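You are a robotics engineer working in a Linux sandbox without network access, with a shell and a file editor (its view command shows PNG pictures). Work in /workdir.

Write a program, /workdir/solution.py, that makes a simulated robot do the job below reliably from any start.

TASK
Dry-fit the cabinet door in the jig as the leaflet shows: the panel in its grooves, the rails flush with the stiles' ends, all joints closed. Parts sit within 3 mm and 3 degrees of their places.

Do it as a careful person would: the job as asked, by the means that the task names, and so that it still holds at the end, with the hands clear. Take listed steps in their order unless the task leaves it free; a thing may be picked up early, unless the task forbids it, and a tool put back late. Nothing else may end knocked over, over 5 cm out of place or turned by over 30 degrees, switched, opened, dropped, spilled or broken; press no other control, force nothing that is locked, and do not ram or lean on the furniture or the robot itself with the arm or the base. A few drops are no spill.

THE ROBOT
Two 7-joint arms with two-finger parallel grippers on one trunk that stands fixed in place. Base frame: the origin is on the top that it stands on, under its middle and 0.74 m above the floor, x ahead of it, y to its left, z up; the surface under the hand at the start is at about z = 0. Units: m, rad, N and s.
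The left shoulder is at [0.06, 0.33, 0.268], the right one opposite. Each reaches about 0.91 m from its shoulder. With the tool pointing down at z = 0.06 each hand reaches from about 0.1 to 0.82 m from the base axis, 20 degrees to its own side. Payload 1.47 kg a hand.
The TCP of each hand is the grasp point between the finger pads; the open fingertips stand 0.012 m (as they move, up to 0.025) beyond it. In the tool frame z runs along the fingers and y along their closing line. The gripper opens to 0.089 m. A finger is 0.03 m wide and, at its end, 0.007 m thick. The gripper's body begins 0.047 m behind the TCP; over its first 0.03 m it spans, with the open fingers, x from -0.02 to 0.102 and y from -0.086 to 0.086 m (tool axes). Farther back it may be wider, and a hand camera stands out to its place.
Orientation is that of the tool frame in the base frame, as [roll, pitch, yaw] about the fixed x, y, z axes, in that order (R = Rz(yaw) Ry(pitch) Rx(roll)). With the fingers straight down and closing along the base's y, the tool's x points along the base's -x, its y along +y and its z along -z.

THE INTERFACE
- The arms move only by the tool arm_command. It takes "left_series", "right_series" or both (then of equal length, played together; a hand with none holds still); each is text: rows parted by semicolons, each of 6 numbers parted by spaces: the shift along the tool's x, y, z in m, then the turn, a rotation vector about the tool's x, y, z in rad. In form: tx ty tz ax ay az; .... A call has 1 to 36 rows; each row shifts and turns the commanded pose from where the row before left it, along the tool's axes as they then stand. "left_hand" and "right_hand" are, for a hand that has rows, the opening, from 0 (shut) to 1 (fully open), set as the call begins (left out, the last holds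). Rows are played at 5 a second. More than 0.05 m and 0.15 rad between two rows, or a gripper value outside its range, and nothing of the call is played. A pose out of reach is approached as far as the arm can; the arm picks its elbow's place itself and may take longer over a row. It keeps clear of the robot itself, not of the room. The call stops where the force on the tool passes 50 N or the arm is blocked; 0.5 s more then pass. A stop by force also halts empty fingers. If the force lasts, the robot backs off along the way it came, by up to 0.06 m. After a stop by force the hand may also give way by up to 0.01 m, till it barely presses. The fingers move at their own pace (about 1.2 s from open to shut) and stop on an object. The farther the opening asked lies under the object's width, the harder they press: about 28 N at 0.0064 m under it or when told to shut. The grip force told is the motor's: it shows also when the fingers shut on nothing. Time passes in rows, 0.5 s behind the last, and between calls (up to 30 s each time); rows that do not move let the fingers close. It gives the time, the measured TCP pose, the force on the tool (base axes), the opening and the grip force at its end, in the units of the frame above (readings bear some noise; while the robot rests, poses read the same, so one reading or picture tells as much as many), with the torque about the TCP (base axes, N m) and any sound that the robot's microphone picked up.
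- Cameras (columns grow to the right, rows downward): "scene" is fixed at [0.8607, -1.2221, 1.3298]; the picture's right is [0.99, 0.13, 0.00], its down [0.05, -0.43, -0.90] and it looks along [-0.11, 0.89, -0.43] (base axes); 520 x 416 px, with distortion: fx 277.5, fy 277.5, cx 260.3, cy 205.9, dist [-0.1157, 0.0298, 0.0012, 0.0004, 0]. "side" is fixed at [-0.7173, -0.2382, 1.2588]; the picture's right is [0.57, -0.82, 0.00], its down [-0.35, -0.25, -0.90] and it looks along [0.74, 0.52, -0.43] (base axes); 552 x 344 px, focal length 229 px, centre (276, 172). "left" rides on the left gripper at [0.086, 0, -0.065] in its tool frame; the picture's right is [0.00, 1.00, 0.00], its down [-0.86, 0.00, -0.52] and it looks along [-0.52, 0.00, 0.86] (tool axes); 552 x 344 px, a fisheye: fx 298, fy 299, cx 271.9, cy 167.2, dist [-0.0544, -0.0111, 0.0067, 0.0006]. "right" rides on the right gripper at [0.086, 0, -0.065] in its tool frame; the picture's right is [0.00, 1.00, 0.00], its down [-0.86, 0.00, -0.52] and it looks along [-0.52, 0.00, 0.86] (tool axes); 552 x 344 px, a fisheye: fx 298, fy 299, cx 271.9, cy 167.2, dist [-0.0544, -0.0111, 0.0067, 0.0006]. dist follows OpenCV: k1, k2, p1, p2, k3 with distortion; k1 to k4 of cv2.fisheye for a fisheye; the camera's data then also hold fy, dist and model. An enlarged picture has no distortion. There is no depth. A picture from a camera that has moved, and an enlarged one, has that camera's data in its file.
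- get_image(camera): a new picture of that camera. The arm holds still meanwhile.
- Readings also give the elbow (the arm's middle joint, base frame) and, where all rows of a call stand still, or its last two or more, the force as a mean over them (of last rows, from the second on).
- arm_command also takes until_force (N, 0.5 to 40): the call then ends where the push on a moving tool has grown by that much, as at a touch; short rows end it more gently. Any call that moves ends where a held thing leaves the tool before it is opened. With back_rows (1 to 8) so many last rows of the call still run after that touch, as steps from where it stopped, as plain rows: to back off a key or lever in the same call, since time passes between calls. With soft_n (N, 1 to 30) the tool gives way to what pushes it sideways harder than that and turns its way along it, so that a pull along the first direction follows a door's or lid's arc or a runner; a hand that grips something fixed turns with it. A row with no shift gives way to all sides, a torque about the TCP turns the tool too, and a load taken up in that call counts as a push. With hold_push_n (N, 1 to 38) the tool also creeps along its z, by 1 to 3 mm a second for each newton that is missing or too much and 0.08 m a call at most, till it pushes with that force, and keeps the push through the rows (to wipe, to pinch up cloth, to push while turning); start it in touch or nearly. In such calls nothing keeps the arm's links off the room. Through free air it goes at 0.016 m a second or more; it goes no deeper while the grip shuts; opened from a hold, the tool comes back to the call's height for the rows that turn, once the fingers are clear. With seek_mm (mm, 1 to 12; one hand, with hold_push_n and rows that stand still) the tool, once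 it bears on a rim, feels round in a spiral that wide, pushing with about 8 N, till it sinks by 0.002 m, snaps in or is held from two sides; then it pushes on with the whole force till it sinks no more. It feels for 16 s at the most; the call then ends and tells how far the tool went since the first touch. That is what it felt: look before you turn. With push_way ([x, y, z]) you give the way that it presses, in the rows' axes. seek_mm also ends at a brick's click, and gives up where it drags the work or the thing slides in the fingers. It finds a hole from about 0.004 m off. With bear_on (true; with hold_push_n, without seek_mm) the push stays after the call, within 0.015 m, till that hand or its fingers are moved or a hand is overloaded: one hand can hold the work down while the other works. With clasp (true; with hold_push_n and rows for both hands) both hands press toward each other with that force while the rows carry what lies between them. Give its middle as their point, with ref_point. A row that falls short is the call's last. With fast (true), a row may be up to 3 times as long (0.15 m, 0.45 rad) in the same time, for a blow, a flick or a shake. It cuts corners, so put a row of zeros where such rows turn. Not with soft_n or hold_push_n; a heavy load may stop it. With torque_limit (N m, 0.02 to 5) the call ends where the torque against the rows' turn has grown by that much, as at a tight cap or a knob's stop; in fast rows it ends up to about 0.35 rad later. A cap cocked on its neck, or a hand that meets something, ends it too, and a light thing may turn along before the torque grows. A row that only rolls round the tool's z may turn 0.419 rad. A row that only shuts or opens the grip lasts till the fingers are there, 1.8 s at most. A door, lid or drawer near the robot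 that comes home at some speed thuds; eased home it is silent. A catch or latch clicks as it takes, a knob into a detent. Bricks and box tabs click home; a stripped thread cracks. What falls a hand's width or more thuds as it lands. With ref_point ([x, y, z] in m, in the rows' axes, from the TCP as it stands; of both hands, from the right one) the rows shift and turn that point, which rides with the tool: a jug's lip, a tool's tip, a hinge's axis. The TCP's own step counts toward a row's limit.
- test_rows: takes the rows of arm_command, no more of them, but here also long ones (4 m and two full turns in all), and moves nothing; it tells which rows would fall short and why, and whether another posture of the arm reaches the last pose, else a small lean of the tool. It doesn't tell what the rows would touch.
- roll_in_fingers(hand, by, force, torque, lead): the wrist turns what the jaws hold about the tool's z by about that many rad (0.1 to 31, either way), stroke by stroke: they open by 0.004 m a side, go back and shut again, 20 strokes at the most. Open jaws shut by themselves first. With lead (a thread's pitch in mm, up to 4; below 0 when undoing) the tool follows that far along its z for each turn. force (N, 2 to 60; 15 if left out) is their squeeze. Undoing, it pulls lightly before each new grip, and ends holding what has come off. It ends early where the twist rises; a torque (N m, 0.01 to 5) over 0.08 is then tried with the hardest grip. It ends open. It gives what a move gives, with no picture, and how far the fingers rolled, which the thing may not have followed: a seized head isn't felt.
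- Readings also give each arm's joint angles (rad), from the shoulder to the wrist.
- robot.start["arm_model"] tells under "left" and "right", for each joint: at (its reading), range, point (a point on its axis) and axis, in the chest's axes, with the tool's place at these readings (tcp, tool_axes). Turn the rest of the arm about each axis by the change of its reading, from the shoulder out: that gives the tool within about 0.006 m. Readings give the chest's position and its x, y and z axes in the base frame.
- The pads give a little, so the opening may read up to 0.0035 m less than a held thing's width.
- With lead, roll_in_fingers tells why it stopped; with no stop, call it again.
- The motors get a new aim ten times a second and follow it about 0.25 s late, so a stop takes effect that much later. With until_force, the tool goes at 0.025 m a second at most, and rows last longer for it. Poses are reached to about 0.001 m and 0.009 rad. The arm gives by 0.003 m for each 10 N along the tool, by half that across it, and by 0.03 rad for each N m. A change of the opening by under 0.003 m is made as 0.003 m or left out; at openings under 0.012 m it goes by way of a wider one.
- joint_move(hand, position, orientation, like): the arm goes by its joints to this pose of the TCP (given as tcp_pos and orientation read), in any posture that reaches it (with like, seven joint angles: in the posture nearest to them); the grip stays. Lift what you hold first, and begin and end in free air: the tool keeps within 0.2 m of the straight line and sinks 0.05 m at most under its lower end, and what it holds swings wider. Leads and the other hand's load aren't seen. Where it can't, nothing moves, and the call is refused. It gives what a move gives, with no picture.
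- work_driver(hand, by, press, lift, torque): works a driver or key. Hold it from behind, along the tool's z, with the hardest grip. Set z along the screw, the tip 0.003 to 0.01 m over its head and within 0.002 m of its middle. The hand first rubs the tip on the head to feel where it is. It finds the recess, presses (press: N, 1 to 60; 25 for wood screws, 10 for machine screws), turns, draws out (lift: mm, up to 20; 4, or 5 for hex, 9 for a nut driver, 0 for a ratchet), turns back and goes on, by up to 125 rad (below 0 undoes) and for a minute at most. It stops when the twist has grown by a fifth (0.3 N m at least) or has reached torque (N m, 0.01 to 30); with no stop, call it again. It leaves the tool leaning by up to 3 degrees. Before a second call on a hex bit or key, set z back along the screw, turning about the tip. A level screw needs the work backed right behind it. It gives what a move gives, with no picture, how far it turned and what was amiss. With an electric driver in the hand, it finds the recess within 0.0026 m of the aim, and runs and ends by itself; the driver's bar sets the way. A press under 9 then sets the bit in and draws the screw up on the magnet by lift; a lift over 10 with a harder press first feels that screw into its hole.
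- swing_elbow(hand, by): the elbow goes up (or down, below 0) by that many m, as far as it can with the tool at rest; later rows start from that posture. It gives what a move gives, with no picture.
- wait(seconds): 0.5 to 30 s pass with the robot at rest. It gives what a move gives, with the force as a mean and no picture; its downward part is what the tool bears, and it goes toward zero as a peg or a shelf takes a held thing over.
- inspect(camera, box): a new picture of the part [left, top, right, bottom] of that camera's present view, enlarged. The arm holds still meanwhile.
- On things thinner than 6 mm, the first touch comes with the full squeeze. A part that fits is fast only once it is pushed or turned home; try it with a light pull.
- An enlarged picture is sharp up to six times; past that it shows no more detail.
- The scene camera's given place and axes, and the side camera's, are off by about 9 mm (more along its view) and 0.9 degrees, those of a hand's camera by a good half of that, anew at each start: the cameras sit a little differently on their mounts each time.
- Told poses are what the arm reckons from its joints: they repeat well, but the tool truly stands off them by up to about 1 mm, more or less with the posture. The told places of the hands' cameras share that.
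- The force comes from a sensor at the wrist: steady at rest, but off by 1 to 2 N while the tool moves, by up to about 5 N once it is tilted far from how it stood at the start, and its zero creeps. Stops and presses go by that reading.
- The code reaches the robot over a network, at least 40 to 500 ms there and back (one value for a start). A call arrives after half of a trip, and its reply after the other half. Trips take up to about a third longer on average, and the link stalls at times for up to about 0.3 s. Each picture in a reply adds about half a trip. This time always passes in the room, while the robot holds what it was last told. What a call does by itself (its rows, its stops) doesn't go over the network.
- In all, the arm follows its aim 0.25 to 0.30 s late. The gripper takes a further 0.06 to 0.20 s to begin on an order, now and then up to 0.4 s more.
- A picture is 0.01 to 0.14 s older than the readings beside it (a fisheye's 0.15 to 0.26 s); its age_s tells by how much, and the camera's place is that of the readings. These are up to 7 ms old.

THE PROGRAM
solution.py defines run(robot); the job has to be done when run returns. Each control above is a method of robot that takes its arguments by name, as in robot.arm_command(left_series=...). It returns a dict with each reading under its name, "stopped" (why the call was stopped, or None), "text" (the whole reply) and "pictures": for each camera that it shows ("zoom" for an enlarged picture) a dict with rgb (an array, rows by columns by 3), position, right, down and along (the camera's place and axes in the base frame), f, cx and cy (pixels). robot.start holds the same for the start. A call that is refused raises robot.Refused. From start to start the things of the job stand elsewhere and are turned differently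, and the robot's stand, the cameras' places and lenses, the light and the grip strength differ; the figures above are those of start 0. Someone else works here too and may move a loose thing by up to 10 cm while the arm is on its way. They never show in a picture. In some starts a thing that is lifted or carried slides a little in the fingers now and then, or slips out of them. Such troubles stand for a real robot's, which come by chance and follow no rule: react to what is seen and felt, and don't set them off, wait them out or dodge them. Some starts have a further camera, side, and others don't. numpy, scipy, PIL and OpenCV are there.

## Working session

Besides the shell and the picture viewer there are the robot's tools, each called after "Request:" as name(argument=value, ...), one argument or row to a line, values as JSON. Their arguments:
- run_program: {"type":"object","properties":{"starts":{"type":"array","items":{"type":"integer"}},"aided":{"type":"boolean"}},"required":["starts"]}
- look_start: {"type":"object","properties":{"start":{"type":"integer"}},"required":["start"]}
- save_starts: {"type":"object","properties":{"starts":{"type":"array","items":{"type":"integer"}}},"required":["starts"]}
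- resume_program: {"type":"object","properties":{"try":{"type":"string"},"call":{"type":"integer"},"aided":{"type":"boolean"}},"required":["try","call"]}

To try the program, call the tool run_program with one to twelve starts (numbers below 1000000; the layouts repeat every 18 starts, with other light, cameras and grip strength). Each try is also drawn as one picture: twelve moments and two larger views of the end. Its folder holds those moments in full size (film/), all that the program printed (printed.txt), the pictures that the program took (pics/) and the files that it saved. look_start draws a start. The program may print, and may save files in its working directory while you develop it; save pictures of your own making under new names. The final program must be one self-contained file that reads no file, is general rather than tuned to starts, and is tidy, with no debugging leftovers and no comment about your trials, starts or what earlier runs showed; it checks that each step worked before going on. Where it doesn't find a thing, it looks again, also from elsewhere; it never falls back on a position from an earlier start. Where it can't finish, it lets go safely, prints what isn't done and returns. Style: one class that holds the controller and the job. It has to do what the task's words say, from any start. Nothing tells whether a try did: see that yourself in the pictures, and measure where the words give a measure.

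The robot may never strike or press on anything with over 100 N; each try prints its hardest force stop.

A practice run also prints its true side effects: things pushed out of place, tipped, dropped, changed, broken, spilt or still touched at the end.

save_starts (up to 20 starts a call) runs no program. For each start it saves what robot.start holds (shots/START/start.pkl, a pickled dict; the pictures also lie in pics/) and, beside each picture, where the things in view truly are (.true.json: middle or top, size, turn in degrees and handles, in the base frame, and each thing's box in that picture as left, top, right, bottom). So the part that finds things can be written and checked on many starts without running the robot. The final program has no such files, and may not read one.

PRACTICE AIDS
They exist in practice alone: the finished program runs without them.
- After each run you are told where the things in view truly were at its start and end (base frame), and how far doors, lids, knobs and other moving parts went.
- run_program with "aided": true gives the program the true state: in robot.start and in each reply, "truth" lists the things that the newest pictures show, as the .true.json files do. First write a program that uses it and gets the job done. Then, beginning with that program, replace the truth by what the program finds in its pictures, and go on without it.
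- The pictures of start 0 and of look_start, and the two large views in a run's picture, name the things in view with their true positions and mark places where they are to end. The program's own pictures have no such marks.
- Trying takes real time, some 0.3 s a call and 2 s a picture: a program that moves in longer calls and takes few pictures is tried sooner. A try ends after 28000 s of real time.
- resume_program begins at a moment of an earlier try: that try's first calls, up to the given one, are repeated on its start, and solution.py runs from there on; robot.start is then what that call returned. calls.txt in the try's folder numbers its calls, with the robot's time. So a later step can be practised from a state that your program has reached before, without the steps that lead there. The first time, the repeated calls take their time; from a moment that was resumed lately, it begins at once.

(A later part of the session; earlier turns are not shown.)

```bash
cd /workdir && cat src/70_job.py src/80_run.py; cat dev/stress.py dev/main.py dev/resume.py dev/watch.py
```

```text
    # ------------------------------------------------------------------ getting ready

    def park(self, hand):
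        """Take a hand up and out to its own side."""
        arm = self.arms[hand]
        if arm.rest is None or self.gaps(hand, arm.rest).min() < 0.03 or not self.allowed(hand, arm.rest[None])[0]:
            places = self.places([0.47, 0.55, 0.63], [1.5 * arm.foot[1]], np.arange(-3, 3, 0.6))
            options = [self.posture_for(hand, place @ frame([0, 0, 0.29], self.DOWN)) for place in places]
            options = [(cost + abs(posture[6]), posture) for posture, cost in options if posture is not None]
            if not options:
                raise RuntimeError(f'the {hand} arm has no room to wait')
            arm.rest = min(options, key=lambda option: option[0])[1]
        if length(arm.rest - self.joints(hand)) > 0.2:
            self.travel(hand, arm.rest)

    def calibrate(self, hand, guess=None):
        """See the jig from all round, which also shows how the camera sits on its mount. Returns the jig's pose."""
        mount, jig, fits = self.arms[hand].mount, Record(shape=self.jig.shape), []
        side, middle = 1 if hand == 'left' else -1, (0.49, 0.03) if guess is None else guess[:2, 3]
        views = self.views_of(hand, [*middle, 0.03], upright=True, offsets=[
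            (-0.14, 0, 0.39), (0.01, -0.12 * side, 0.37), (0.17, 0.03 * side, 0.36), (0.01, 0.23 * side, 0.35)])
        guess = self.find_steel_plate(views) if guess is None else guess
        for shift, first in itertools.product((0, 0.02, -0.02), (0, 5)):
            jig.pose, mount.pose = guess @ frame([shift, 0, 0]), np.eye(4)
            self.adjust([jig], views, [(jig, self.ON_BENCH), (mount, self.ON_MOUNT)],
                        (20, 16, 16, 12, 12, 8, 8, 8, 6, 6, 4, 4, 3, 2, 2)[first:])
            fits.append((self.support(jig, views, self.fitted), jig.pose, mount.pose))
        quality, pose, mount.pose = max(fits, key=lambda fit: fit[0])
        print('calibrate', hand, round(quality, 2), motion(pose)[[0, 1, 5]])  #D
        if quality < 0.55:
            raise RuntimeError(f'the {hand} camera does not show the jig')
        self.bench_views = views
        return pose

    def find_jig(self):
        self.jig.pose = self.calibrate('right')

    def find_leaflet(self):
        views = self.views_of('right', [0.19, 0, 0.14], [(0.33, -0.35, 0.33), (0.45, -0.1, 0.33)])
        places = self.places(np.arange(0.12, 0.27, 0.006), np.arange(-0.13, 0.13, 0.008), np.arange(1.25, 1.9, 0.03))
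        self.find(self.leaflet, views, places, [self.jig])
        self.bench_views = self.bench_views[:4] + views

    def find_wall(self):
        views = self.views_of('right', [0, 0.38, 0.47], [(0.42, -0.36, 0.19), (0.3, -0.5, 0.15)])
        views += self.views_of('right', [0.58, -0.42, 0], [(-0.1, 0.1, 0.45)], half_angle=0.57)
        places = self.places(np.arange(-0.08, 0.08, 0.008), np.arange(0.38, 0.68, 0.008), np.arange(-0.1, 0.1, 0.012))
        self.find(self.wall, self.bench_views + views, places, [self.jig, self.leaflet])

    def find(self, thing, views, places, others):
        seen = Record(shape=thing.shape, pose=None)
        quality = self.search(seen, views, places, self.ON_BENCH, others)
        print('find', thing.name, round(quality, 2), motion(seen.pose)[[0, 1, 5]])  #D
        if quality < 0.4:
            raise RuntimeError(f'the pictures do not show the {thing.name}')
        thing.pose = seen.pose

    def slide_leaflet(self, goal):
        """Take the leaflet by its top edge and carry it just over the bench to another place."""
        def way_to(tool):
            return [frame([0.03, 0, 0.09]) @ tool, frame([-0.006, 0, 0.04]) @ tool, tool]

        start, options = self.leaflet.pose, []
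        self.leaflet.pose = min(start, goal, key=lambda pose: pose[1, 3])
        for along, lean, roll in itertools.product((0, 0.03, -0.03), (0, 0.3, -0.3), (0, np.pi)):
            grasp = self.SHEET @ frame([along, 0.001, 0.287], [0, np.pi + lean, 0]) @ frame(turn=[0, 0, roll])
            posture, cost = self.posture_for('right', *way_to(start @ grasp), *way_to(goal @ grasp)[::-1])
            options.append((cost + 30 * abs(along), posture, grasp))
        self.leaflet.pose, (cost, posture, grasp) = start, min(options, key=lambda option: option[0])
        if cost == np.inf:
            raise RuntimeError('the right hand cannot move the leaflet')
        self.travel('right', posture)
        self.grip('right', 0.06)
        if not self.feel('right', way_to(start @ grasp)):
            self.grip('right', 0)
            up = frame([0, 0, 0.004])
            self.feel('right', [up @ start @ grasp, up @ goal @ grasp, goal @ grasp], force=10)
            self.grip('right', 0.06)
        self.leaflet.pose = self.tool('right') @ inverse(grasp)
        self.play('right', way_to(self.tool('right'))[::-1], 0.015)
        self.grip('right', 0.089)
        self.persist(self.find_leaflet)

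    def bring_leaflet(self, goal):
        for tolerance in (0.004, 0.01, 0.015, 0.03):
            if length(moved(self.leaflet.pose - goal, self.leaflet.shape.corners)).max() < tolerance:
                return self.park('right')
            if tolerance < 0.03:
                self.slide_leaflet(goal)
        raise RuntimeError('the leaflet does not come along')

    # Postures that sketch the left arm's way: round the stud, between the rod's tip and the mast, up, and forward.
    WAY_OUT = np.array([[0.15, -0.95, -1.1, 1.55, -0.75, 1.75, 1.6], [-0.25, -0.82, -0.8, 1.3, -0.9, 1.8, 1.1],
                        [-0.8, -1.05, -0.2, 1.65, -1.1, 2.05, 0.8], [-0.85, -1.2, 0, 1.7, -0.2, 2.15, 0.85],
                        [-0.9, -1.15, 0.2, 1.78, -0.05, 1.5, 0.85], [-1.45, -1.3, 0.5, 1.72, -0.25, 1.4, 0.8],
                        [-1.78, -1.1, 0.8, 1.6, -0.25, 1.2, 0.5], [-1.75, -0.3, 0.9, 1.48, -0.05, 1.1, 0.25],
                        [-1.2, 0.45, 1.3, 1.48, 0.2, 1.15, 0.1], [-0.6, 0.75, 0.95, 1.35, 0.45, 1.35, 0],
                        [0.2, 0.55, 0.1, 1.2, 0.1, 1.45, 0]])

    def way_out(self):
        """Join the sketched way where that is easiest, and fit it to the room as measured."""
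        now = self.joints('left')
        room = [self.gaps('left', self.spaced([now, posture], 0.1)).min() for posture in self.WAY_OUT]
        rest = self.WAY_OUT[np.argmax(np.minimum(room, 0) + 1e-4 * np.arange(len(room))):]
        return self.ease('left', np.vstack([self.explore('left', now, rest[0]), rest[1:]]), 80)

    def place_aside(self):
        """The nearest place for the leaflet that is clear of the left arm's way out, the right arm's foot and the jig."""
        def cost(move):
            foot = self.box([-0.21, -0.097, 0], [0.21, 0.097, 0.01], home @ move)
            lacks = [0.006 - (self.distance(self.sheet(home @ move), middles[:, 0]) - radii[0]).min(),
                     0.077 - self.distance(foot, self.arms['right'].foot),
                     0.008 - self.distance(foot, moved(self.jig.pose, self.jig.shape.corners)).min()]
            return 100 * np.maximum(lacks, 0).sum() + np.abs(motion(move)) @ [1, 3, 0, 0, 0, 1]

        home, self.leaflet.pose = self.leaflet.pose, self.leaflet.pose @ frame([-0.1, 0, 0])
        middles, radii = self.body('left', self.way_out())
        self.leaflet.pose = home
        return home @ min(self.places(-np.arange(0, 0.14, 0.01), -np.arange(0, 0.04, 0.01), (0, 0.04, 0.08, 0.12)), key=cost)

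    def free_left_arm(self):
        """Bring the left elbow out from behind the rod. Its shoulder sweeps wide, so the leaflet may have to make way."""
        self.persist(self.find_wall)
        if self.joints('left')[1] < 0.05:
            self.park('right')
            self.bring_leaflet(self.place_aside())
            self.follow('left', self.way_out())

    def get_ready(self):
        self.persist(self.find_jig)
        self.persist(self.find_leaflet)
        home = self.leaflet.pose
        self.persist(self.free_left_arm)
        aside, self.leaflet.pose = self.leaflet.pose, home
        self.park('left')
        self.leaflet.pose = aside
        self.bring_leaflet(home)
        self.persist(self.calibrate, 'left', self.jig.pose)

    # ------------------------------------------------------------------ the job

    def persist(self, step, *arguments):
        """Take a step, three times at most."""
        for tries_left in (2, 1, 0):
            try:
                return step(*arguments)
            except self.troubles as trouble:
                if not tries_left:
                    raise
                print(f'Setback: {trouble}.')
                self.relooks += 1

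    def lay_out_seats(self):
        for seat in self.seats:
            seat.pose = self.jig.pose @ seat.in_jig
            self.note_door(seat, seat.part)

    def fill(self, seat):
        """Bring a part into a seat, for choice the one that stands most nearly as it is needed."""
        parts = [part for part in self.loose if part.kind is seat.kind]
        for part in sorted(parts, key=lambda part: -(seat.pose @ part.kind.alike @ inverse(part.pose))[:, 2, 2].max()):
            self.examine(part)
            if self.apart(part, seat.pose)[0] < 0.0025:
                self.forget(part)
                return self.note_door(seat, part)
            giver, taker, meeting = self.choose_holds(part, seat)
            print(self.robot.n, seat.name, giver and show(giver, part.pose), meeting and show(taker, taker.goal))  #D
            if giver:
                self.fetch(part, giver, taker, meeting)
                return self.set_in(seat, taker)
        if not any(self.rescue(part) for part in parts):
            self.loose = []
            raise RuntimeError(f'no {seat.kind.name} can be grasped')
        return self.clear_hands()

    def clear_hands(self):
        """Both hands up, empty and open."""
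        hands = [hand for hand, arm in self.arms.items() if arm.rest is not None]
        for hand in sorted(hands, key=lambda hand: self.arms[hand].load is not None):
            self.rise(hand)
            if self.arms[hand].load:
                self.put_down(hand)
            self.grip(hand, 0.089)
            self.park(hand)

    def assemble(self):
        """Fill the seats in their order, and take stock again after each setback."""
        setbacks, upset = 0, False
        for _ in range(45):
            try:
                if upset:
                    self.clear_hands()
                if self.fitted and upset or len(self.fitted) == len(self.seats):
                    self.check_door()
                upset, empty = False, [seat for seat in self.seats if not seat.part]
                if not empty:
                    return
                self.find_missing_parts()
                self.fill(empty[0])
            except self.troubles as trouble:
                print(self.robot.n, end=' ')  #D
                print(f'Setback: {trouble}.')
                setbacks, upset, self.relooks = setbacks + 1, True, self.relooks + 1
                if setbacks > 8:  #D
                    raise  #D
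                if setbacks > 15:
                    raise

    def tidy_up(self):
        self.clear_hands()
        try:
            self.put_board_back()
        except self.troubles:
            self.clear_hands()
            raise

    def run(self):
        try:
            self.get_ready()
            self.lay_out_seats()
            self.assemble()
        except self.troubles as trouble:
            print(f'Giving up: {trouble}.')
        try:
            self.persist(self.tidy_up)
        except self.troubles as trouble:
            print(f'Not tidied up: {trouble}.')
        missing = [seat.name for seat in self.seats if not seat.part]
        print(f'Not fitted: {", ".join(missing)}.' if missing else 'The door is dry-fitted.')
import builtins, io, traceback
LOG = io.StringIO()
def print(*a, **k): builtins.print(*a, file=LOG, **k)
def run(robot):
    w = Watch(robot); f = w.f = DoorFitter(w)
    rng = np.random.default_rng(int(abs(sum(robot.start['left_joint angles']) + sum(robot.start['right_tcp_pos'])) * 1e4))
    todo, follow = ([3, 4] if rng.random() < 0.5 else [3]), f.follow
    def dropping(hand, path):
        if f.arms[hand].load and len(f.fitted) in todo:
            todo.remove(len(f.fitted)); share = rng.uniform(0.1, 1)
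            follow(hand, path[:max(2, int(share * len(path)))]); print('!! let go', f.arms[hand].load.kind.name, round(share, 2), f.tool(hand)[:3, 3])
            load, f.arms[hand].load = f.arms[hand].load, None
            f.grip(hand, load.grasp.width + 0.012); f.robot.wait(seconds=1); f.arms[hand].load = load; f.grip(hand, 0)
            path = f.plan(hand, path[-1])
        follow(hand, path)
    f.follow = dropping; globals()['MAX_CALLS'] = 1500
    try: f.run()
    except AssertionError: print('!! call limit')
    except Exception: print('!!', traceback.format_exc().replace('\n', '\n!! '))
    w.save(); open('log.txt', 'w').write(LOG.getvalue())
    pickle.dump(dict(snap=snap(f), state=w.last), open('end.pkl', 'wb'))
    shown = 0
    for l in LOG.getvalue().split('\n'):
        if any(k in l for k in ('!!', 'Setback', 'Giving', 'fitted', 'drag ', 'stand up', 'tidied', 'nudged')) and 'held thing' not in l:
            shown += 'leant' in l
            if shown < 5 or 'leant' not in l: builtins.print(l[:130 if '!!' in l else 85])
import builtins, io, traceback
LOG = io.StringIO()
def print(*a, **k): builtins.print(*a, file=LOG, **k)
def run(robot):
    w = Watch(robot); f = w.f = DoorFitter(w)
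    try: f.run()
    except AssertionError: print('!! call limit')
    except Exception: print('!!', traceback.format_exc().replace('\n', '\n!! '))
    w.save(); open('log.txt', 'w').write(LOG.getvalue())
    pickle.dump(dict(snap=snap(f), state=w.last), open('end.pkl', 'wb'))
    shown = 0
    for l in LOG.getvalue().split('\n'):
        if any(k in l for k in ('!!', 'Setback', 'Giving', 'fitted', 'drag ', 'tidied', 'nudged')) and 'held thing' not in l:
            shown += 'leant' in l
            if shown < 5 or 'leant' not in l: builtins.print(l[:130 if '!!' in l else 85])
import builtins, io, traceback
LOG = io.StringIO()
def print(*a, **k): builtins.print(*a, file=LOG, **k)
def run(robot):
    w = Watch(robot); f = w.f = DoorFitter(w)
    def ready():
        unsnap(f, pickle.loads(b'\x80\x04\x95h\x08\x00\x00\x00\x00\x00\x00}\x94(\x8c\x03jig\x94\x8c\x16numpy._core.multiarray\x94\x8c\x0c_reconstruct\x94\x93\x94\x8c\x05numpy\x94\x8c\x07ndarray\x94\x93\x94K\x00\x85\x94C\x01b\x94\x87\x94R\x94(K\x01K\x04K\x04\x86\x94h\x05\x8c\x05dtype\x94\x93\x94\x8c\x02f8\x94\x89\x88\x87\x94R\x94(K\x03\x8c\x01<\x94NNNJ\xff\xff\xff\xffJ\xff\xff\xff\xffK\x00t\x94b\x89C\x80x\x95\x15\x1dn\xf9\xef\xbf\xaf\x0fV\xb3T\x80\xa4\xbf\xc0\xe9\x13\x05\x8c\x86\x80\xbc\xc1\xd6^\x06\xfa\x82\xe0?\xac\x0fV\xb3T\x80\xa4?u\x95\x15\x1dn\xf9\xef\xbf\n\x9d\x03\xcd\xba\xef\xb3<;7\xb7Y\xa4\x9f\xb0\xbf\x1d\xd6&\xac\x0b\xe6\x86\xbc\xf5}u;v\xd6\xb3<\xfd\xff\xff\xff\xff\xff\xef?m\xfa\x04\xc9|\xdb\xc4\xbc\x00\x00\x00\x00\x00\x00\x00\x00\x00\x00\x00\x00\x00\x00\x00\x00\x00\x00\x00\x00\x00\x00\x00\x00\x00\x00\x00\x00\x00\x00\xf0?\x94t\x94b\x8c\x04leaf\x94h\x04h\x07K\x00\x85\x94h\t\x87\x94R\x94(K\x01K\x04K\x04\x86\x94h\x11\x89C\x80~F\x9e."\xfc\xa8\xbf($\x0f\x88=\xf6\xef\xbfD\x97\xd2<c\x05\xb1\xbc\xc1D\xadtA\x96\xca?)$\x0f\x88=\xf6\xef?}F\x9e."\xfc\xa8\xbfZZ\x85\x81\xd2\xc2\xcb\xbc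;(q\x16\x82/\xa3?\x916\xda\xc8\tP\xcb<\x92\xd5\xbd\x80\xcd\xb5\xb3\xbc\xfe\xff\xff\xff\xff\xff\xef?\xaf\x83^F\x02\xca\xdf<\x00\x00\x00\x00\x00\x00\x00\x00\x00\x00\x00\x00\x00\x00\x00\x00\x00\x00\x00\x00\x00\x00\x00\x00\x00\x00\x00\x00\x00\x00\xf0?\x94t\x94b\x8c\x04wall\x94h\x04h\x07K\x00\x85\x94h\t\x87\x94R\x94(K\x01K\x04K\x04\x86\x94h\x11\x89C\x80{\xa7\xe7\xc5\xff\xff\xef?\xbe2\xe3<\xf1|>\xbf\x1c\xe0\x7f\xc1/E\xce<8\x02\xd9\x8e\r\xf7S\xbf\xca2\xe3<\xf1|>?{\xa7\xe7\xc5\xff\xff\xef?H~K\t\xb1\x93\xad<o(O\x95(\x91\xe0?hl\x15\xfa\x10F\xce\xbc\xda\xbd\x10ME\x85\xad\xbc\xfd\xff\xff\xff\xff\xff\xef?\x12D[\xea\x17\x83\xb0<\x00\x00\x00\x00\x00\x00\x00\x00\x00\x00\x00\x00\x00\x00\x00\x00\x00\x00\x00\x00\x00\x00\x00\x00\x00\x00\x00\x00\x00\x00\xf0?\x94t\x94b\x8c\x06boards\x94}\x94(\x8c\x05right\x94N\x8c\x04left\x94Nu\x8c\x04arms\x94}\x94(h\'h\x04h\x07K\x00\x85\x94h\t\x87\x94R\x94(K\x01K\x04K\x04\x86\x94h\x11\x89C\x80 \xf9\xcaY\x84\xff\xef?_\xcd\xd4\xd4@3\x7f\xbf7\x0c\xb7d%\xb3\x7f?\x00\x10_\xf7\x19@&?%\xa4\x08\xdaAI\x7f?\x01\xa0\x89B\xbb\xff\xef?!\xc5]\x06\xfd\xffe\xbf\xaayE\x16\xd9\xb4l\xbf[\x84\xac\x12n\x9d\x7f\xbf\x81\xcf\xaf|\xa0{f?{\xf1\xad\xa1\xb9\xff\xef?\xd1G\x11G\xc9\xe2\x81\xbf\x00\x00\x00\x00\x00\x00\x00\x00\x00\x00\x00\x00\x00\x00\x00\x00\x00\x00\x00\x00\x00\x00\x00\x00\x00\x00\x00\x00\x00\x00\xf0?\x94t\x94bh\x04h\x07K\x00\x85\x94h\t\x87\x94R\x94(K\x01K\x07\x85\x94h\x11\x89C8\xfe\xfc[\xf4\xc7\x1f\x87\xbf+S\xf98\x18!\xdc?\xc3\x147\x89\xd4\xb7\xd7\xbfA0\x1c\xed\xc5\xf3\xf4?\xd2\x17$\x01\xb2\x07\xc4?\xa4\xd7\x10\x05b\xbb\xf6?\x80\x80C1\xb8\x9e\xcd\xbf\x94t\x94bN\x87\x94h&h\x04h\x07K\x00\x85\x94h\t\x87\x94R\x94(K\x01K\x04K\x04\x86\x94h\x11\x89C\x80\x83%\x1f;\xf0\xff\xef?\x88n\x00\x16#\rB?\xac\x89BE,ro?\xe4\t\x9e\xb3\xf9\x08_?:*\x94\xbc\xbc\x8bB\xbf\x15.\x9dt\xef\xff\xef?\x9a\xb2\xea\xcc\x9a\x1ap?i\x90\x82A\xb5\x99|\xbfC1n9\x91mo\xbf\x0b\xf1\xa7\x0e\xda\x1cp\xbf\xfb\xee\'W\xe0\xff\xef?g0\xe8\xaa\xa4\x18b?\x00\x00\x00\x00\x00\x00\x00\x00\x00\x00\x00\x00\x00\x00\x00\x00\x00\x00\x00\x00\x00\x00\x00\x00\x00\x00\x00\x00\x00\x00\xf0?\x94t\x94bh\x04h\x07K\x00\x85\x94h\t\x87\x94R\x94(K\x01K\x07\x85\x94h\x11\x89C8bM\xee\\\xfb}\xd8\xbf\xc9\x03\xab\x1d\xfa\xc3\xbf\xbf\x9c\xaf\xa8\xc79\xde\x14\xbf\xccNd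]\xfa\xf9\xff?\t\xa68:zv\x02\xbfJ\x92tw+F\xf4?Xnx\x84t\xf8\xd6?\x94t\x94bN\x87\x94u\x8c\x05loose\x94]\x94(}\x94(\x8c\x04kind\x94\x8c\x05stile\x94\x8c\x04pose\x94h\x04h\x07K\x00\x85\x94h\t\x87\x94R\x94(K\x01K\x04K\x04\x86\x94h\x11\x89C\x80R\xd6F`+\xd0\xef?\xfc\x89\x12\xe0\xc7\x9e\xbb?\xa8\x1a\xcf\xab\x90\xf3Z?\x85\xe3Nbg\xea\xde?,\xcb\x95\xd9#\x9f\xbb?\x1eu\x84d\x1e\xd0\xef\xbfl\xa7\xeb~\xc5wn\xbf#W\xe3\xc8\xe5\xee\xd4\xbf\xf1\x88\xb4\xd7-8T?&\xf3\xe3\xcas\xbeo?j=o\xa8\xee\xff\xef\xbf\x82\xc5c\xae\xa5\x1f\xa3?\x00\x00\x00\x00\x00\x00\x00\x00\x00\x00\x00\x00\x00\x00\x00\x00\x00\x00\x00\x00\x00\x00\x00\x00\x00\x00\x00\x00\x00\x00\xf0?\x94t\x94b\x8c\x07quality\x94h\x02\x8c\x06scalar\x94\x93\x94h\x0e\x8c\x02f8\x94\x89\x88\x87\x94R\x94(K\x03h\x12NNNJ\xff\xff\xff\xffJ\xff\xff\xff\xffK\x00t\x94bC\x08\x1db\x88\x1f\r\x10\xed?\x94\x86\x94R\x94u}\x94(hG\x8c\x05panel\x94hIh\x04h\x07K\x00\x85\x94h\t\x87\x94R\x94(K\x01K\x04K\x04\x86\x94h\x11\x89C\x80L\x1d^$\xcaK\x94?b\xda\x80Q\x93r\xb3\xbf\xe4O\x10\xc2\xb6\xe6\xef?\xd9\xd0\xc5O\xa0:\xe2?\xc37D\xed6\xfe\xef?\xda\x1d\x99\xc1\xb2\x9et\xbfp\xbf\xb6\xa2M\xbf\x94\xbf\xc8\x8be\x10g\x0c\xb8?w\xda]$W\xdcz?\xaa~wE9\xe8\xef?\x92\xbb\xf1\x86\xf3j\xb3?v\xab\xc6\xc3\xf4\x15y?\x00\x00\x00\x00\x00\x00\x00\x00\x00\x00\x00\x00\x00\x00\x00\x00\x00\x00\x00\x00\x00\x00\x00\x00\x00\x00\x00\x00\x00\x00\xf0?\x94t\x94bhPhRhUC\x08\x969\x1e+\x94\x10\xe9?\x94\x86\x94R\x94ue\x8c\x05seats\x94]\x94(}\x94(hGhHhIh\x04h\x07K\x00\x85\x94h\t\x87\x94R\x94(K\x01K\x04K\x04\x86\x94h\x11\x89C\x80x\x95\x15\x1dn\xf9\xef\xbf\xaf\x0fV\xb3T\x80\xa4\xbf\xc0\xe9\x13\x05\x8c\x86\x80\xbc\xc1\xd6^\x06\xfa\x82\xe0?\xac\x0fV\xb3T\x80\xa4?u\x95\x15\x1dn\xf9\xef\xbf\n\x9d\x03\xcd\xba\xef\xb3<:7\xb7Y\xa4\x9f\xb0\xbf\x1d\xd6&\xac\x0b\xe6\x86\xbc\xf5}u;v\xd6\xb3<\xfd\xff\xff\xff\xff\xff\xef?ME\xb6\xf3\xfd\xd4\xa8?\x00\x00\x00\x00\x00\x00\x00\x00\x00\x00\x00\x00\x00\x00\x00\x00\x00\x00\x00\x00\x00\x00\x00\x00\x00\x00\x00\x00\x00\x00\xf0?\x94t\x94bu}\x94(hG\x8c\x04rail\x94hIh\x04h\x07K\x00\x85\x94h\t\x87\x94R\x94(K\x01K\x04K\x04\x86\x94h\x11\x89C\x80x\x95\x15\x1dn\xf9\xef\xbf\xaf\x0fV\xb3T\x80\xa4\xbf\xc0\xe9\x13\x05\x8c\x86\x80\xbc\x15(\xa6\xbc\x1b\'\xdb?\xac\x0fV\xb3T\x80\xa4?u\x95\x15\x1dn\xf9\xef\xbf\n\x9d\x03\xcd\xba\xef\xb3<\x9aW\x1c\xba|]\xaf\xbf\x1d\xd6&\xac\x0b\xe6\x86\xbc\xf5}u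;v\xd6\xb3<\xfd\xff\xff\xff\xff\xff\xef?D=\n\xd7\xa3p\xbd?\x00\x00\x00\x00\x00\x00\x00\x00\x00\x00\x00\x00\x00\x00\x00\x00\x00\x00\x00\x00\x00\x00\x00\x00\x00\x00\x00\x00\x00\x00\xf0?\x94t\x94bu}\x94(hGhohIh\x04h\x07K\x00\x85\x94h\t\x87\x94R\x94(K\x01K\x04K\x04\x86\x94h\x11\x89C\x80x\x95\x15\x1dn\xf9\xef?\xc1\x0fV\xb3T\x80\xa4?\xc0\xe9\x13\x05\x8c\x86\x80\xbcx\x99j.fr\xe3?\xbe\x0fV\xb3T\x80\xa4\xbfu\x95\x15\x1dn\xf9\xef?\n\x9d\x03\xcd\xba\xef\xb3<\xa4B`V\x8a\x90\xb1\xbf"\xd6&\xac\x0b\xe6\x86<\xf5}u;v\xd6\xb3\xbc\xfd\xff\xff\xff\xff\xff\xef?E=\n\xd7\xa3p\xbd?\x00\x00\x00\x00\x00\x00\x00\x00\x00\x00\x00\x00\x00\x00\x00\x00\x00\x00\x00\x00\x00\x00\x00\x00\x00\x00\x00\x00\x00\x00\xf0?\x94t\x94buNNeu.'))
        pass
    f.get_ready = ready; globals()['MAX_CALLS'] = 330
    try: f.run()
    except AssertionError: print('!! call limit')
    except Exception: print('!!', traceback.format_exc().replace('\n', '\n!! '))
    w.save(); open('log.txt', 'w').write(LOG.getvalue())
    pickle.dump(dict(snap=snap(f), state=w.last), open('end.pkl', 'wb'))
    shown = 0
    for l in LOG.getvalue().split('\n'):
        if any(k in l for k in ('!!', 'Setback', 'Giving', 'fitted', 'drag ', 'clear')) and 'held thing' not in l:
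            shown += 'leant' in l
            if shown < 5 or 'leant' not in l: builtins.print(l[:130 if '!!' in l else 70])


import pickle, time
np.set_printoptions(precision=4, suppress=True, linewidth=170)
import traceback
MAX_CALLS = 2200
def pack(p): return p and {k: (v.name if k == 'kind' else vars(v) if k == 'grasp' else v) for k, v in vars(p).items() if k != 'shape'}
def snap(f): return dict(jig=f.jig.pose, leaf=f.leaflet.pose, wall=f.wall.pose, boards={h: b.pose for h, b in f.boards.items()}, bhome=f.boards['left'].home, arms={h: (a.mount.pose, a.rest, pack(a.load)) for h, a in f.arms.items()}, loose=[pack(p) for p in f.loose], seats=[pack(t.part) for t in f.seats])
def unsnap(f, S):
    def unpack(d): return d and Record(**{**d, 'kind': getattr(f, d['kind']), 'shape': getattr(f, d['kind']).shape, 'grasp': Record(**d.get('grasp', {}))})
    f.jig.pose, f.leaflet.pose, f.wall.pose = S['jig'], S['leaf'], S['wall']; f.loose = [unpack(d) for d in S['loose']]
    for h, a in f.arms.items(): f.boards[h].pose = S['boards'][h]; a.mount.pose, a.rest, a.load = *S['arms'][h][:2], unpack(S['arms'][h][2])
    for t, d in zip(f.seats, S['seats']): t.part = unpack(d)
    f.boards['left'].home = S.get('bhome'); f.jig.pose is None or f.lay_out_seats()
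class Watch:
    def __init__(s, r): s.r = r; s.start = r.start; s.Refused = r.Refused; s.pics = []; s.trace = []; s.n = 0; s.tag = ''
    def __getattr__(s, n):
        def f(**k):
            assert s.n < MAX_CALLS
            o = getattr(s.r, n)(**k); s.n += 1
            for l in o['text'].split('\n'):
                if 'leant' in l or ('stopped' in l and 'until_force' not in k): print('!!', s.n, n, l[:130], o.get(('left' if 'left' in l or 'left_series' in k else 'right') + '_joint angles'))
            if n == 'inspect':
                c = dict(o['pictures']['zoom']); c.update(hand=k['camera'], state=s.last, call=s.n, tag=s.tag, truth=o.get('truth')); c['snap'] = snap(s.f); c['stack'] = [fr.name for fr in traceback.extract_stack()[-9:-2]]; s.pics.append(c); print(f'<{len(s.pics) - 1}>', end='')
            else: s.last = {a: b for a, b in o.items() if a not in ('pictures', 'text', 'truth')}; s.trace.append((s.n, n, s.last, [fr.name for fr in traceback.extract_stack()[-7:-1]]))
            return o
        return f
    def save(s): pickle.dump(s.trace, open('trace.pkl', 'wb')); pickle.dump(s.pics, open('pics.pkl', 'wb')); print('cpu', round(time.process_time()), 'calls', s.n, 'pics', len(s.pics))
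def mm(T): return '[' + ' '.join(f'{v:.1f}' for v in 1000 * motion(T)[:3]) + '|' + ' '.join(f'{v:.0f}' for v in 1000 * motion(T)[3:]) + ']'
def show(h, pose):
    T = pose @ h.grasp.pose
    return f"{h.hand[0]} w{h.grasp.width*1000:.0f} o{[round(o*1000) for o in h.openings]} t{np.round(h.grasp.touch*1000).astype(int)} lean{np.degrees(np.arccos(min(1,-T[2,2]))):.0f} c{h.cost:.0f}"
```

```bash
cd /workdir && cp -r src backup/src_041
for s in 201 202 214 204; do echo == $s; sed 's/<[0-9]*>//g' runs/040_start$s/log.txt | grep -E "let go|touch|drag|Setback|nudged|stand up" | cut -c1-170 | head -24; done
```

```text
== 201
258 Setback: the stile slipped out of the right hand.
   drag left rail [0.361 0.41  0.015] to [0.31 0.46] -0.0 2 [ 0.3 -0.5 -0.9] 0.056 6
   touch left [4.7 -1.3 7.1|-0 2 -1] [0.  0.  0.2]
   dragged None [1.4, -3.6, 6.5] [-0.18, 0.21, 0.03] [10.0 -2.8 18.1|1 -3 -5]
516 Setback: the left arm does not get through.
!! let go panel 0.2 [0.459  0.3637 0.2484]
743 Setback: the panel slipped out of the left hand.
   drag left board [ 0.477  0.422 -0.   ] to [0.602 0.422] -0.0 2 [-0.  -0.1 -1. ] 0.025 2
   touch left [-0.4 0.2 -5.2|-1 -1 3] [ 0.  -0.1  0.6]
853 Setback: something is in the way to the board.
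   drag left panel [0.355 0.371 0.014] to [0.31 0.38] -0.0 2 [-0.  -0.1 -1. ] 0.0 9
   touch left [1.4 -0.7 8.8|3 1 -7] [0.1 0.2 0.4]
   nudged None [0.2 0.4 0.2|4 1 2]
   drag left panel [0.343 0.375 0.008] to [0.31 0.34] -0.0 2 [ 0.   0.1 -1. ] 0.0 6
   touch left [0.1 0.2 6.6|0 -2 2] [ 0.2 -0.5  0.2]
   nudged None [0.3 0.0 0.4|0 -2 2]
   drag left panel [0.328 0.345 0.007] to [0.31 0.28] 0.0 2 [-0.4 -0.  -0.9] 0.0 10
   touch left [-2.3 0.4 2.2|1 1 -5] [ 0.3 -0.2  0.2]
   nudged None [-0.2 0.4 1.1|-4 -2 1]
   drag left board [ 0.478  0.422 -0.   ] to [0.478 0.472] 0.0 2 [ 0.1 -0.  -1. ] 0.075 3
   touch left [0.9 -1.0 -11.8|-1 3 -4] [-0.2  0.   0.1]
1331 Setback: something is in the way to the board.
   drag left board [ 0.478  0.422 -0.   ] to [0.478 0.472] 0.0 2 [ 0.1 -0.  -1. ] 0.075 3
   touch left [0.1 -1.8 -12.0|-1 -1 -4] [-0.2  0.  -0.1]
== 202
518 Setback: the panel slipped out of the left hand.
!! let go panel 0.68 [0.4575 0.1676 0.2784]
665 Setback: the panel slipped out of the left hand.
   drag left board [ 0.485  0.389 -0.   ] to [0.435 0.489] 0.0 2 [-0.   0.1 -1. ] 0.025 3
   touch left [0.7 0.5 -4.9|-3 1 -4] [ 0.1 -0.4  0.4]
765 Setback: something is in the way to the board.
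   drag right panel [0.375 0.286 0.015] to [0.31 0.3 ] 0.0 2 [ 0.4 -0.  -0.9] 0.0 7
   touch right [-5.4 0.9 9.4|2 0 -5] [0.1 0.1 0. ]
   nudged None [0.0 1.0 0.5|-1 0 3]
1080 Setback: no panel can be grasped.
1384 Setback: no panel can be grasped.
== 214
565 Setback: the rail does not come into line.
!! let go panel 0.3 [0.4458 0.2889 0.2598]
882 Setback: the panel slipped out of the left hand.
   drag left board [ 0.483  0.371 -0.   ] to [0.508 0.521] 0.0 2 [ 0.  -0.1 -1. ] 0.025 3
   touch left [0.3 0.2 -5.4|-2 -0 0] [-0.5  0.2  0.3]
1006 Setback: something is in the way to the board.
   drag left board [ 0.484  0.373 -0.   ] to [0.509 0.523] -0.0 2 [ 0.  -0.1 -1. ] 0.025 3
   touch left [-0.1 0.1 -5.1|-1 -1 3] [-0.2  0.1  0.3]
1140 Setback: something is in the way to the board.
   drag left board [ 0.484  0.371 -0.   ] to [0.509 0.521] -0.0 2 [ 0.  -0.1 -1. ] 0.025 3
   touch left [0.4 0.7 -5.4|1 6 -3] [-0.5  0.3  0.8]
1251 Setback: something is in the way to the board.
   drag left board [ 0.484  0.372 -0.   ] to [0.509 0.522] 0.0 2 [ 0.  -0.1 -1. ] 0.025 3
   touch left [0.2 0.7 -5.2|-0 -1 -0] [0.2 0.  0.5]
1352 Setback: something is in the way to the board.
   drag left board [ 0.484  0.371 -0.   ] to [0.509 0.521] 0.0 2 [ 0.  -0.1 -1. ] 0.025 3
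   touch left [-0.0 -0.1 -5.4|1 4 1] [-0.1 -0.3  0.4]
1493 Setback: something is in the way to the board.
== 204
!! let go panel 0.41 [0.4578 0.1844 0.2549]
548 Setback: the panel slipped out of the right hand.
   drag left board [ 0.465  0.339 -0.   ] to [0.54  0.414] -0.0 2 [-0.1 -0.4 -0.9] 0.025 11
   touch left [-2.8 0.9 -0.7|-4 -5 6] [ 0.4 -0.1 -0.2]
   dragged None [-3.9, -4.4, 10.7] [-0.14, -0.18, -0.13] [-4.6 2.5 0.0|-0 -9 9]
   drag left panel [0.393 0.339 0.007] to [0.39 0.26] 0.0 2 [-0.4  0.  -0.9] 0.0 10
   touch left [-0.8 -0.7 1.4|4 -5 -1] [0.  0.  0.2]
   nudged None [-0.6 -0.8 0.4|-3 1 5]
860 Setback: the left arm does not get through.
   drag right panel [0.396 0.268 0.003] to [0.45  0.254] -0.13 3 [ 0.1  0.1 -1. ] 0.08 14
   touch right [0.3 0.2 -0.6|-0 -1 -5] [-0.4 -0.5  0.4]
   dragged None [-3.7, -2.2, 10.3] [-0.13, 0.17, 0.05] [0.8 -1.7 0.2|2 3 -5]
   drag left panel [0.449 0.254 0.003] to [0.539 0.123] -0.54 7 [-0.4  0.1 -0.9] 0.069 6
   touch left [2.0 -0.3 -1.2|-0 1 -3] [ 0.3 -0.2  0.4]
   dragged None [2.2, 2.6, 7.9] [0.13, -0.06, 0.0] [3.5 -4.1 -0.9|13 14 -6]
   stand up left [0.5498 0.1045 0.003 ] 0.094 0.041 [0.6086 0.7935 0.    ] [-0.6081 -0.7928 -0.04  ] 0
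   touch left [0.6 0.7 -0.4|-2 0 -0] [-0.3  0.   0.3]
   drag left board [ 0.538  0.406 -0.   ] to [0.465 0.339] -0.07 2 [-0.1  0.  -1. ] 0.075 4
   touch left [0.7 -0.1 -0.0|2 2 1] [ 0.2 -0.2  0.6]
   dragged None [4.9, 2.0, 7.5] [0.09, 0.02, 0.03] [4.0 -2.7 0.4|5 9 -4]
```

```bash
cd /workdir && cat src/00_head.py src/10_shape.py
```

```text
"""Dry-fit a cabinet door upright in its jig: bottom stile, two rails, panel, top stile.

Poses are 4 x 4 matrices in the base frame. Lengths are in m; shapes are drawn up in mm.
"""
import itertools
from functools import partial
from types import SimpleNamespace as Record

import cv2
import numpy as np
from scipy.spatial import ConvexHull
from scipy.spatial.distance import cdist
from scipy.spatial.transform import Rotation


def frame(shift=(0, 0, 0), turn=(0, 0, 0)):
    """Pose from a shift and a turn, given as a rotation vector or matrix."""
    pose = np.eye(4)
    pose[:3, :3] = turn if np.ndim(turn) == 2 else Rotation.from_rotvec(turn).as_matrix()
    pose[:3, 3] = shift
    return pose


def motion(pose):
    """Shift and rotation vector of a pose, or of a stack of poses."""
    turn = Rotation.from_matrix(pose[..., :3, :3]).as_rotvec()
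    return np.concatenate([pose[..., :3, 3], turn], -1)


def moved(pose, points):
    """Points carried by a pose, or by each of a stack of poses."""
    return points @ np.swapaxes(pose[..., :3, :3], -1, -2) + pose[..., None, :3, 3]


def length(vectors):
    return np.sqrt(np.einsum('...i,...i', vectors, vectors))


def unit(vectors):
    return vectors / (length(vectors)[..., None] + 1e-12)


inverse = np.linalg.inv


class DoorFitter:
    OTHER = {'left': 'right', 'right': 'left'}
    DOWN = np.diag([-1.0, 1, -1])
    SHEET = frame([0, -0.0965, 0.007], [-np.pi / 6, 0, 0])
    # How far a fit may shift and turn a thing, a camera on its mount, or the camera for one view.
    ON_BENCH = np.array([0.01, 0.01, 0, 0, 0, 0.05])
    LOOSE = np.array([0.005, 0.005, 0.005, 0.1, 0.1, 0.1])
    AT_HAND = np.array([0.001, 0.001, 0.001, 0.001, 0.001, 0.001])
    IN_GRIP = np.array([0.004, 0.0005, 0.004, 0.004, 0.08, 0.004])
    ON_MOUNT = np.array([0.006, 0.006, 0.012, 0.012, 0.012, 0.012])
    IN_VIEW = np.array([0.0015, 0.0015, 0.0015, 0.005, 0.005, 0.005])

    def __init__(self, robot):
        self.robot, self.state, self.troubles = robot, robot.start, (RuntimeError, robot.Refused)
        self.random = np.random.default_rng(0)
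        self.hand_shapes, self.at_rest, self.relooks, self.bench_views = {}, None, 0, []
        self.arms = {hand: self.build_arm(hand) for hand in self.OTHER}
        self.jig = Record(name='jig', shape=self.jig_shape(), pose=None)
        self.wall = Record(name='rod over the left arm', shape=self.room_shape(), pose=None)
        self.leaflet = Record(name='leaflet', shape=self.leaflet_shape(), pose=None)
        self.bench = Record(shape=self.shape([self.block(0, 800, -700, 800, -50, 0)], 0.5), pose=np.eye(4))
        self.door_height, self.last_seen = 0.11, None
        board = Record(name='board', size=np.array([0.1, 0.05, 0.018]))  # the bare middle, where fingers may press
        self.boards = {hand: Record(kind=board, shape=shape, pose=None, home=None)
                       for hand, shape in zip(('right', 'left'), self.board_shapes())}
        self.stile, self.rail, self.panel = self.part_kinds()
        self.loose, self.fitted = [], []
        # The parts' places in the leaflet's order, and the heights over them at which a part is lined up.
        seats = [('bottom stile', self.stile, frame([0, 0, 0.0485]), [0.095]),
                 ('first rail', self.rail, frame([0.0918, 0, 0.115]), [0.048, 0.014]),
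                 ('second rail', self.rail, frame([-0.0918, 0, 0.115], [0, 0, np.pi]), [0.048, 0.014]),
                 ('panel', self.panel, frame([0, 0, 0.114]), [0.099]),
                 ('top stile', self.stile, frame([0, 0, 0.1815], [np.pi, 0, 0]), [0.015])]
        self.seats = [Record(name=name, kind=kind, in_jig=pose, stages=stages, part=None) for name, kind, pose, stages in seats]

    # ------------------------------------------------------------------ shapes

    @staticmethod
    def prism(outline, axis, low, high):
        """The two end faces of a convex outline drawn out along an axis."""
        return np.array([np.insert(np.array(outline, float), axis, end, axis=1) for end in (low, high)]) / 1000

    def block(self, x0, x1, y0, y1, z0, z1):
        return self.prism([(x0, y0), (x1, y0), (x1, y1), (x0, y1)], 2, z0, z1)

    def shape(self, prisms, step=0.004):
        """A solid of prisms: its faces' planes and points along its sharp edges, with their directions."""
        planes = [np.unique(ConvexHull(p.reshape(-1, 3)).equations.round(7), axis=0) for p in prisms]
        points, ways = [], []
        for ends in prisms:
            for a, b in [*zip(*ends), *zip(ends.reshape(-1, 3), np.roll(ends, 1, 1).reshape(-1, 3))]:
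                count = max(1, round(length(b - a) / step))
                points += list(np.linspace(a, b, 2 * count + 1)[1::2])
                ways += [unit(b - a)] * count
        shape = Record(planes=planes, corners=np.vstack([p.reshape(-1, 3) for p in prisms]))
        points, ways = np.array(points), np.array(ways)
        across = unit(np.cross(ways, [0.53, 0.61, 0.59]))
        angles = np.linspace(0, 2 * np.pi, 72, endpoint=False)[:, None, None]
        ring = points + 2e-4 * (np.cos(angles) * across + np.sin(angles) * np.cross(ways, across))
        filled = (self.depth(shape, ring) < 1e-6).mean(0)
        sharp = (np.abs(filled - 0.5) > 0.03) & (filled < 0.97)
        shape.points, shape.ways = points[sharp], ways[sharp]
        shape.low, shape.high = shape.corners.min(0), shape.corners.max(0)
        return shape

    @staticmethod
    def depth(shape, points):
        """How far points lie outside a shape, at least; negative inside."""
        flat = points.reshape(-1, 3).T
        return np.min([(p[:, :3] @ flat + p[:, 3:]).max(0) for p in shape.planes], 0).reshape(points.shape[:-1])

    @staticmethod
    def hidden(thing, eye, points):
        """Which points the thing hides from the eye."""
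        local = moved(inverse(thing.pose), np.vstack([eye, points]))
        hidden = np.zeros(len(points), bool)
        for planes in thing.shape.planes:
            rate = planes[:, :3] @ (local[1:] - local[0]).T + 1e-12
            cut = -(planes[:, :3] @ local[0] + planes[:, 3] + 2e-4)[:, None] / rate
            hidden |= np.where(rate < 0, cut, 0).max(0) < np.where(rate > 0, cut, 1).min(0)
        return hidden

    def jig_shape(self):
        """Steel plate, wooden base, two end posts and four cheeks; x runs along the door."""
        prisms = [self.block(-145, 145, -70, 70, 0, 8), self.block(-145, 145, -50, 50, 8, 20)]
        for a in (1, -1):
            post = np.array([(121, 20), (145, 20), (145, 110), (125, 110), (121, 102)])
            cheek = np.array([(10, 20), (40, 20), (40, 50), (13, 50), (10, 45.7)])
            prisms.append(self.prism(post * [a, 1], 1, -19, 19))
            prisms += [self.prism(cheek * [b, 1], 0, 50 * a, 110 * a) for b in (1, -1)]
        return self.shape(prisms, 0.006)

    def board_shapes(self):
        """The two boards on which the parts were laid out; their slots run along x."""
        signs = (1, -1)
        cleats = [self.block(70 * a, 110 * a, y * b, (y + 9) * b, 9, 21) for a in signs for b in signs for y in (14.5, 46.5)]
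        strips = [self.block(-90, 90, y * b, (y + 11.5) * b, 9, 23) for b in signs for y in (29.5, 49)]
        return (self.shape([self.block(-130, 130, -75, 75, 0, 9), *cleats], 0.006),
                self.shape([self.block(-95, 95, -85, 85, 0, 9), *strips], 0.006))

    def part_kinds(self):
        """The door's parts about their middles, standing as in the jig. A stile's groove is up, a rail's toward -x."""
        tenons = [(3.1, 45), (1.8, 47.3), (-1.8, 47.3), (-3.1, 45), (-3.1, -45), (-1.8, -47.3), (1.8, -47.3), (3.1, -45)]
        stile = [self.block(-120, 120, -9.5, 9.5, -28.5, 18.5)]
        rail = [self.block(-18.5, 28.5, -9.5, 9.5, -38, 38), self.prism(tenons, 0, -18.5, 28.5)]
        for b in (1, -1):
            stile.append(self.block(-120, 120, 3.55 * b, 9.5 * b, 18.5, 28.5))
            rail.append(self.block(-28.5, -18.5, 3.55 * b, 9.5 * b, -38, 38))
        panel = [self.block(-71.7, 71.7, -2.7, 2.7, -46.7, 46.7)]
        same, about_x, about_y, about_z = [frame(turn=turn) for turn in np.pi * np.eye(4, 3, -1)]
        by_a_tenon = [frame([0, 0, z]) @ turn for z in (0, 0.01, -0.01) for turn in (same, about_z)]
        by_a_lip = [frame([0, 0, z]) @ turn for z in (0, 0.007, -0.007) for turn in (same, about_x)]
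        return (self.kind('stile', stile, (240, 19, 57), [same, about_z], by_a_lip, [(x, 0, 28.5) for x in range(-110, 111, 10)]),
                self.kind('rail', rail, (57, 19, 76), [same, about_x], by_a_tenon, [(-28.5, 0, z) for z in range(-33, 34, 3)]),
                self.kind('panel', panel, (144, 6, 94), [same, about_x, about_y, about_z], [same], []))

    def kind(self, name, prisms, size, alike, confused, groove):
        """A kind of part, with points along its groove's mouth.

        alike are the turns that leave it unchanged, confused the moves that leave it looking much the same.
        """
        shape = self.shape(prisms)
        marks = [np.linspace(-half, half, 2 * int(half / 0.016) + 3)[1::2] for half in shape.high]
        shape.filling, shape.groove = np.array(list(itertools.product(*marks))), np.reshape(groove, (-1, 3)) / 1000
        kind = Record(name=name, shape=shape, size=np.array(size) / 1000, alike=np.array(alike), confused=np.array(confused))
        kind.grasps = self.grasps(kind)
        return kind

    def room_shape(self):
        """The bench top's front and right edges, and the rod with its plate on the wall stud, from the stud's foot."""
        ring = np.array([(8.6 * np.cos(a), 460 + 8.6 * np.sin(a)) for a in np.arange(16) * np.pi / 8])
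        shape = self.shape([self.block(100, 702, -1080, 143, -1, 0), self.block(-25, 25, 3, 8, 420, 500),
                            self.prism(ring[::4], 1, -375, 3), self.prism(ring, 1, -375.5, -375)], 0.012)
        real = (np.abs(shape.points[:, 0] - 0.1) > 1e-4) & (shape.points[:, 1] < 0.14)
        shape.points, shape.ways = shape.points[real], shape.ways[real]
        return shape

    def leaflet_shape(self):
        """The sheet, leaning back toward +y, with its two printed frames."""
        blocks = [self.block(-209, 209, 0, 1, 0, 299), self.block(-200, 200, -0.4, 0, 7.5, 137.5),
                  self.block(-200, 200, -0.4, 0, 138.5, 268)]
        return self.shape([moved(self.SHEET, block) for block in blocks], 0.012)

    @staticmethod
    def fingertip(opening):
        """How far the fingertips stand beyond the TCP: the fingers swing on parallel links."""
        return np.sqrt(0.055 ** 2 - (opening / 2 - 0.009) ** 2) - 0.030

    def hand_shape(self, opening):
        """Fingers, their links, the gripper's body and the camera, in the tool frame."""
        key = round(opening * 500)
        if key not in self.hand_shapes:
            tip = 1000 * self.fingertip(opening)
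            finger = np.array([(0, 0), (7, 0), (33, -56), (33, -68), (0, -68)]) + [key, tip]
            prisms = [self.prism(finger * [a, 1], 0, -15.5, 15.5) for a in (1, -1)]
            prisms += [self.block(-20, 20, -key / 2 - 64, key / 2 + 64, -90, -45),
                       self.block(-40, 40, -52, 52, -200, -77), self.block(40, 103, -20, 20, -120, -46),
                       self.block(-75, -40, -25, 25, -125, -77)]
            self.hand_shapes[key] = self.shape(prisms, 0.005)
        return self.hand_shapes[key]

    def hand(self, hand):
        return Record(shape=self.hand_shape(self.state[hand + '_grip_width']), pose=self.tool(hand))
```

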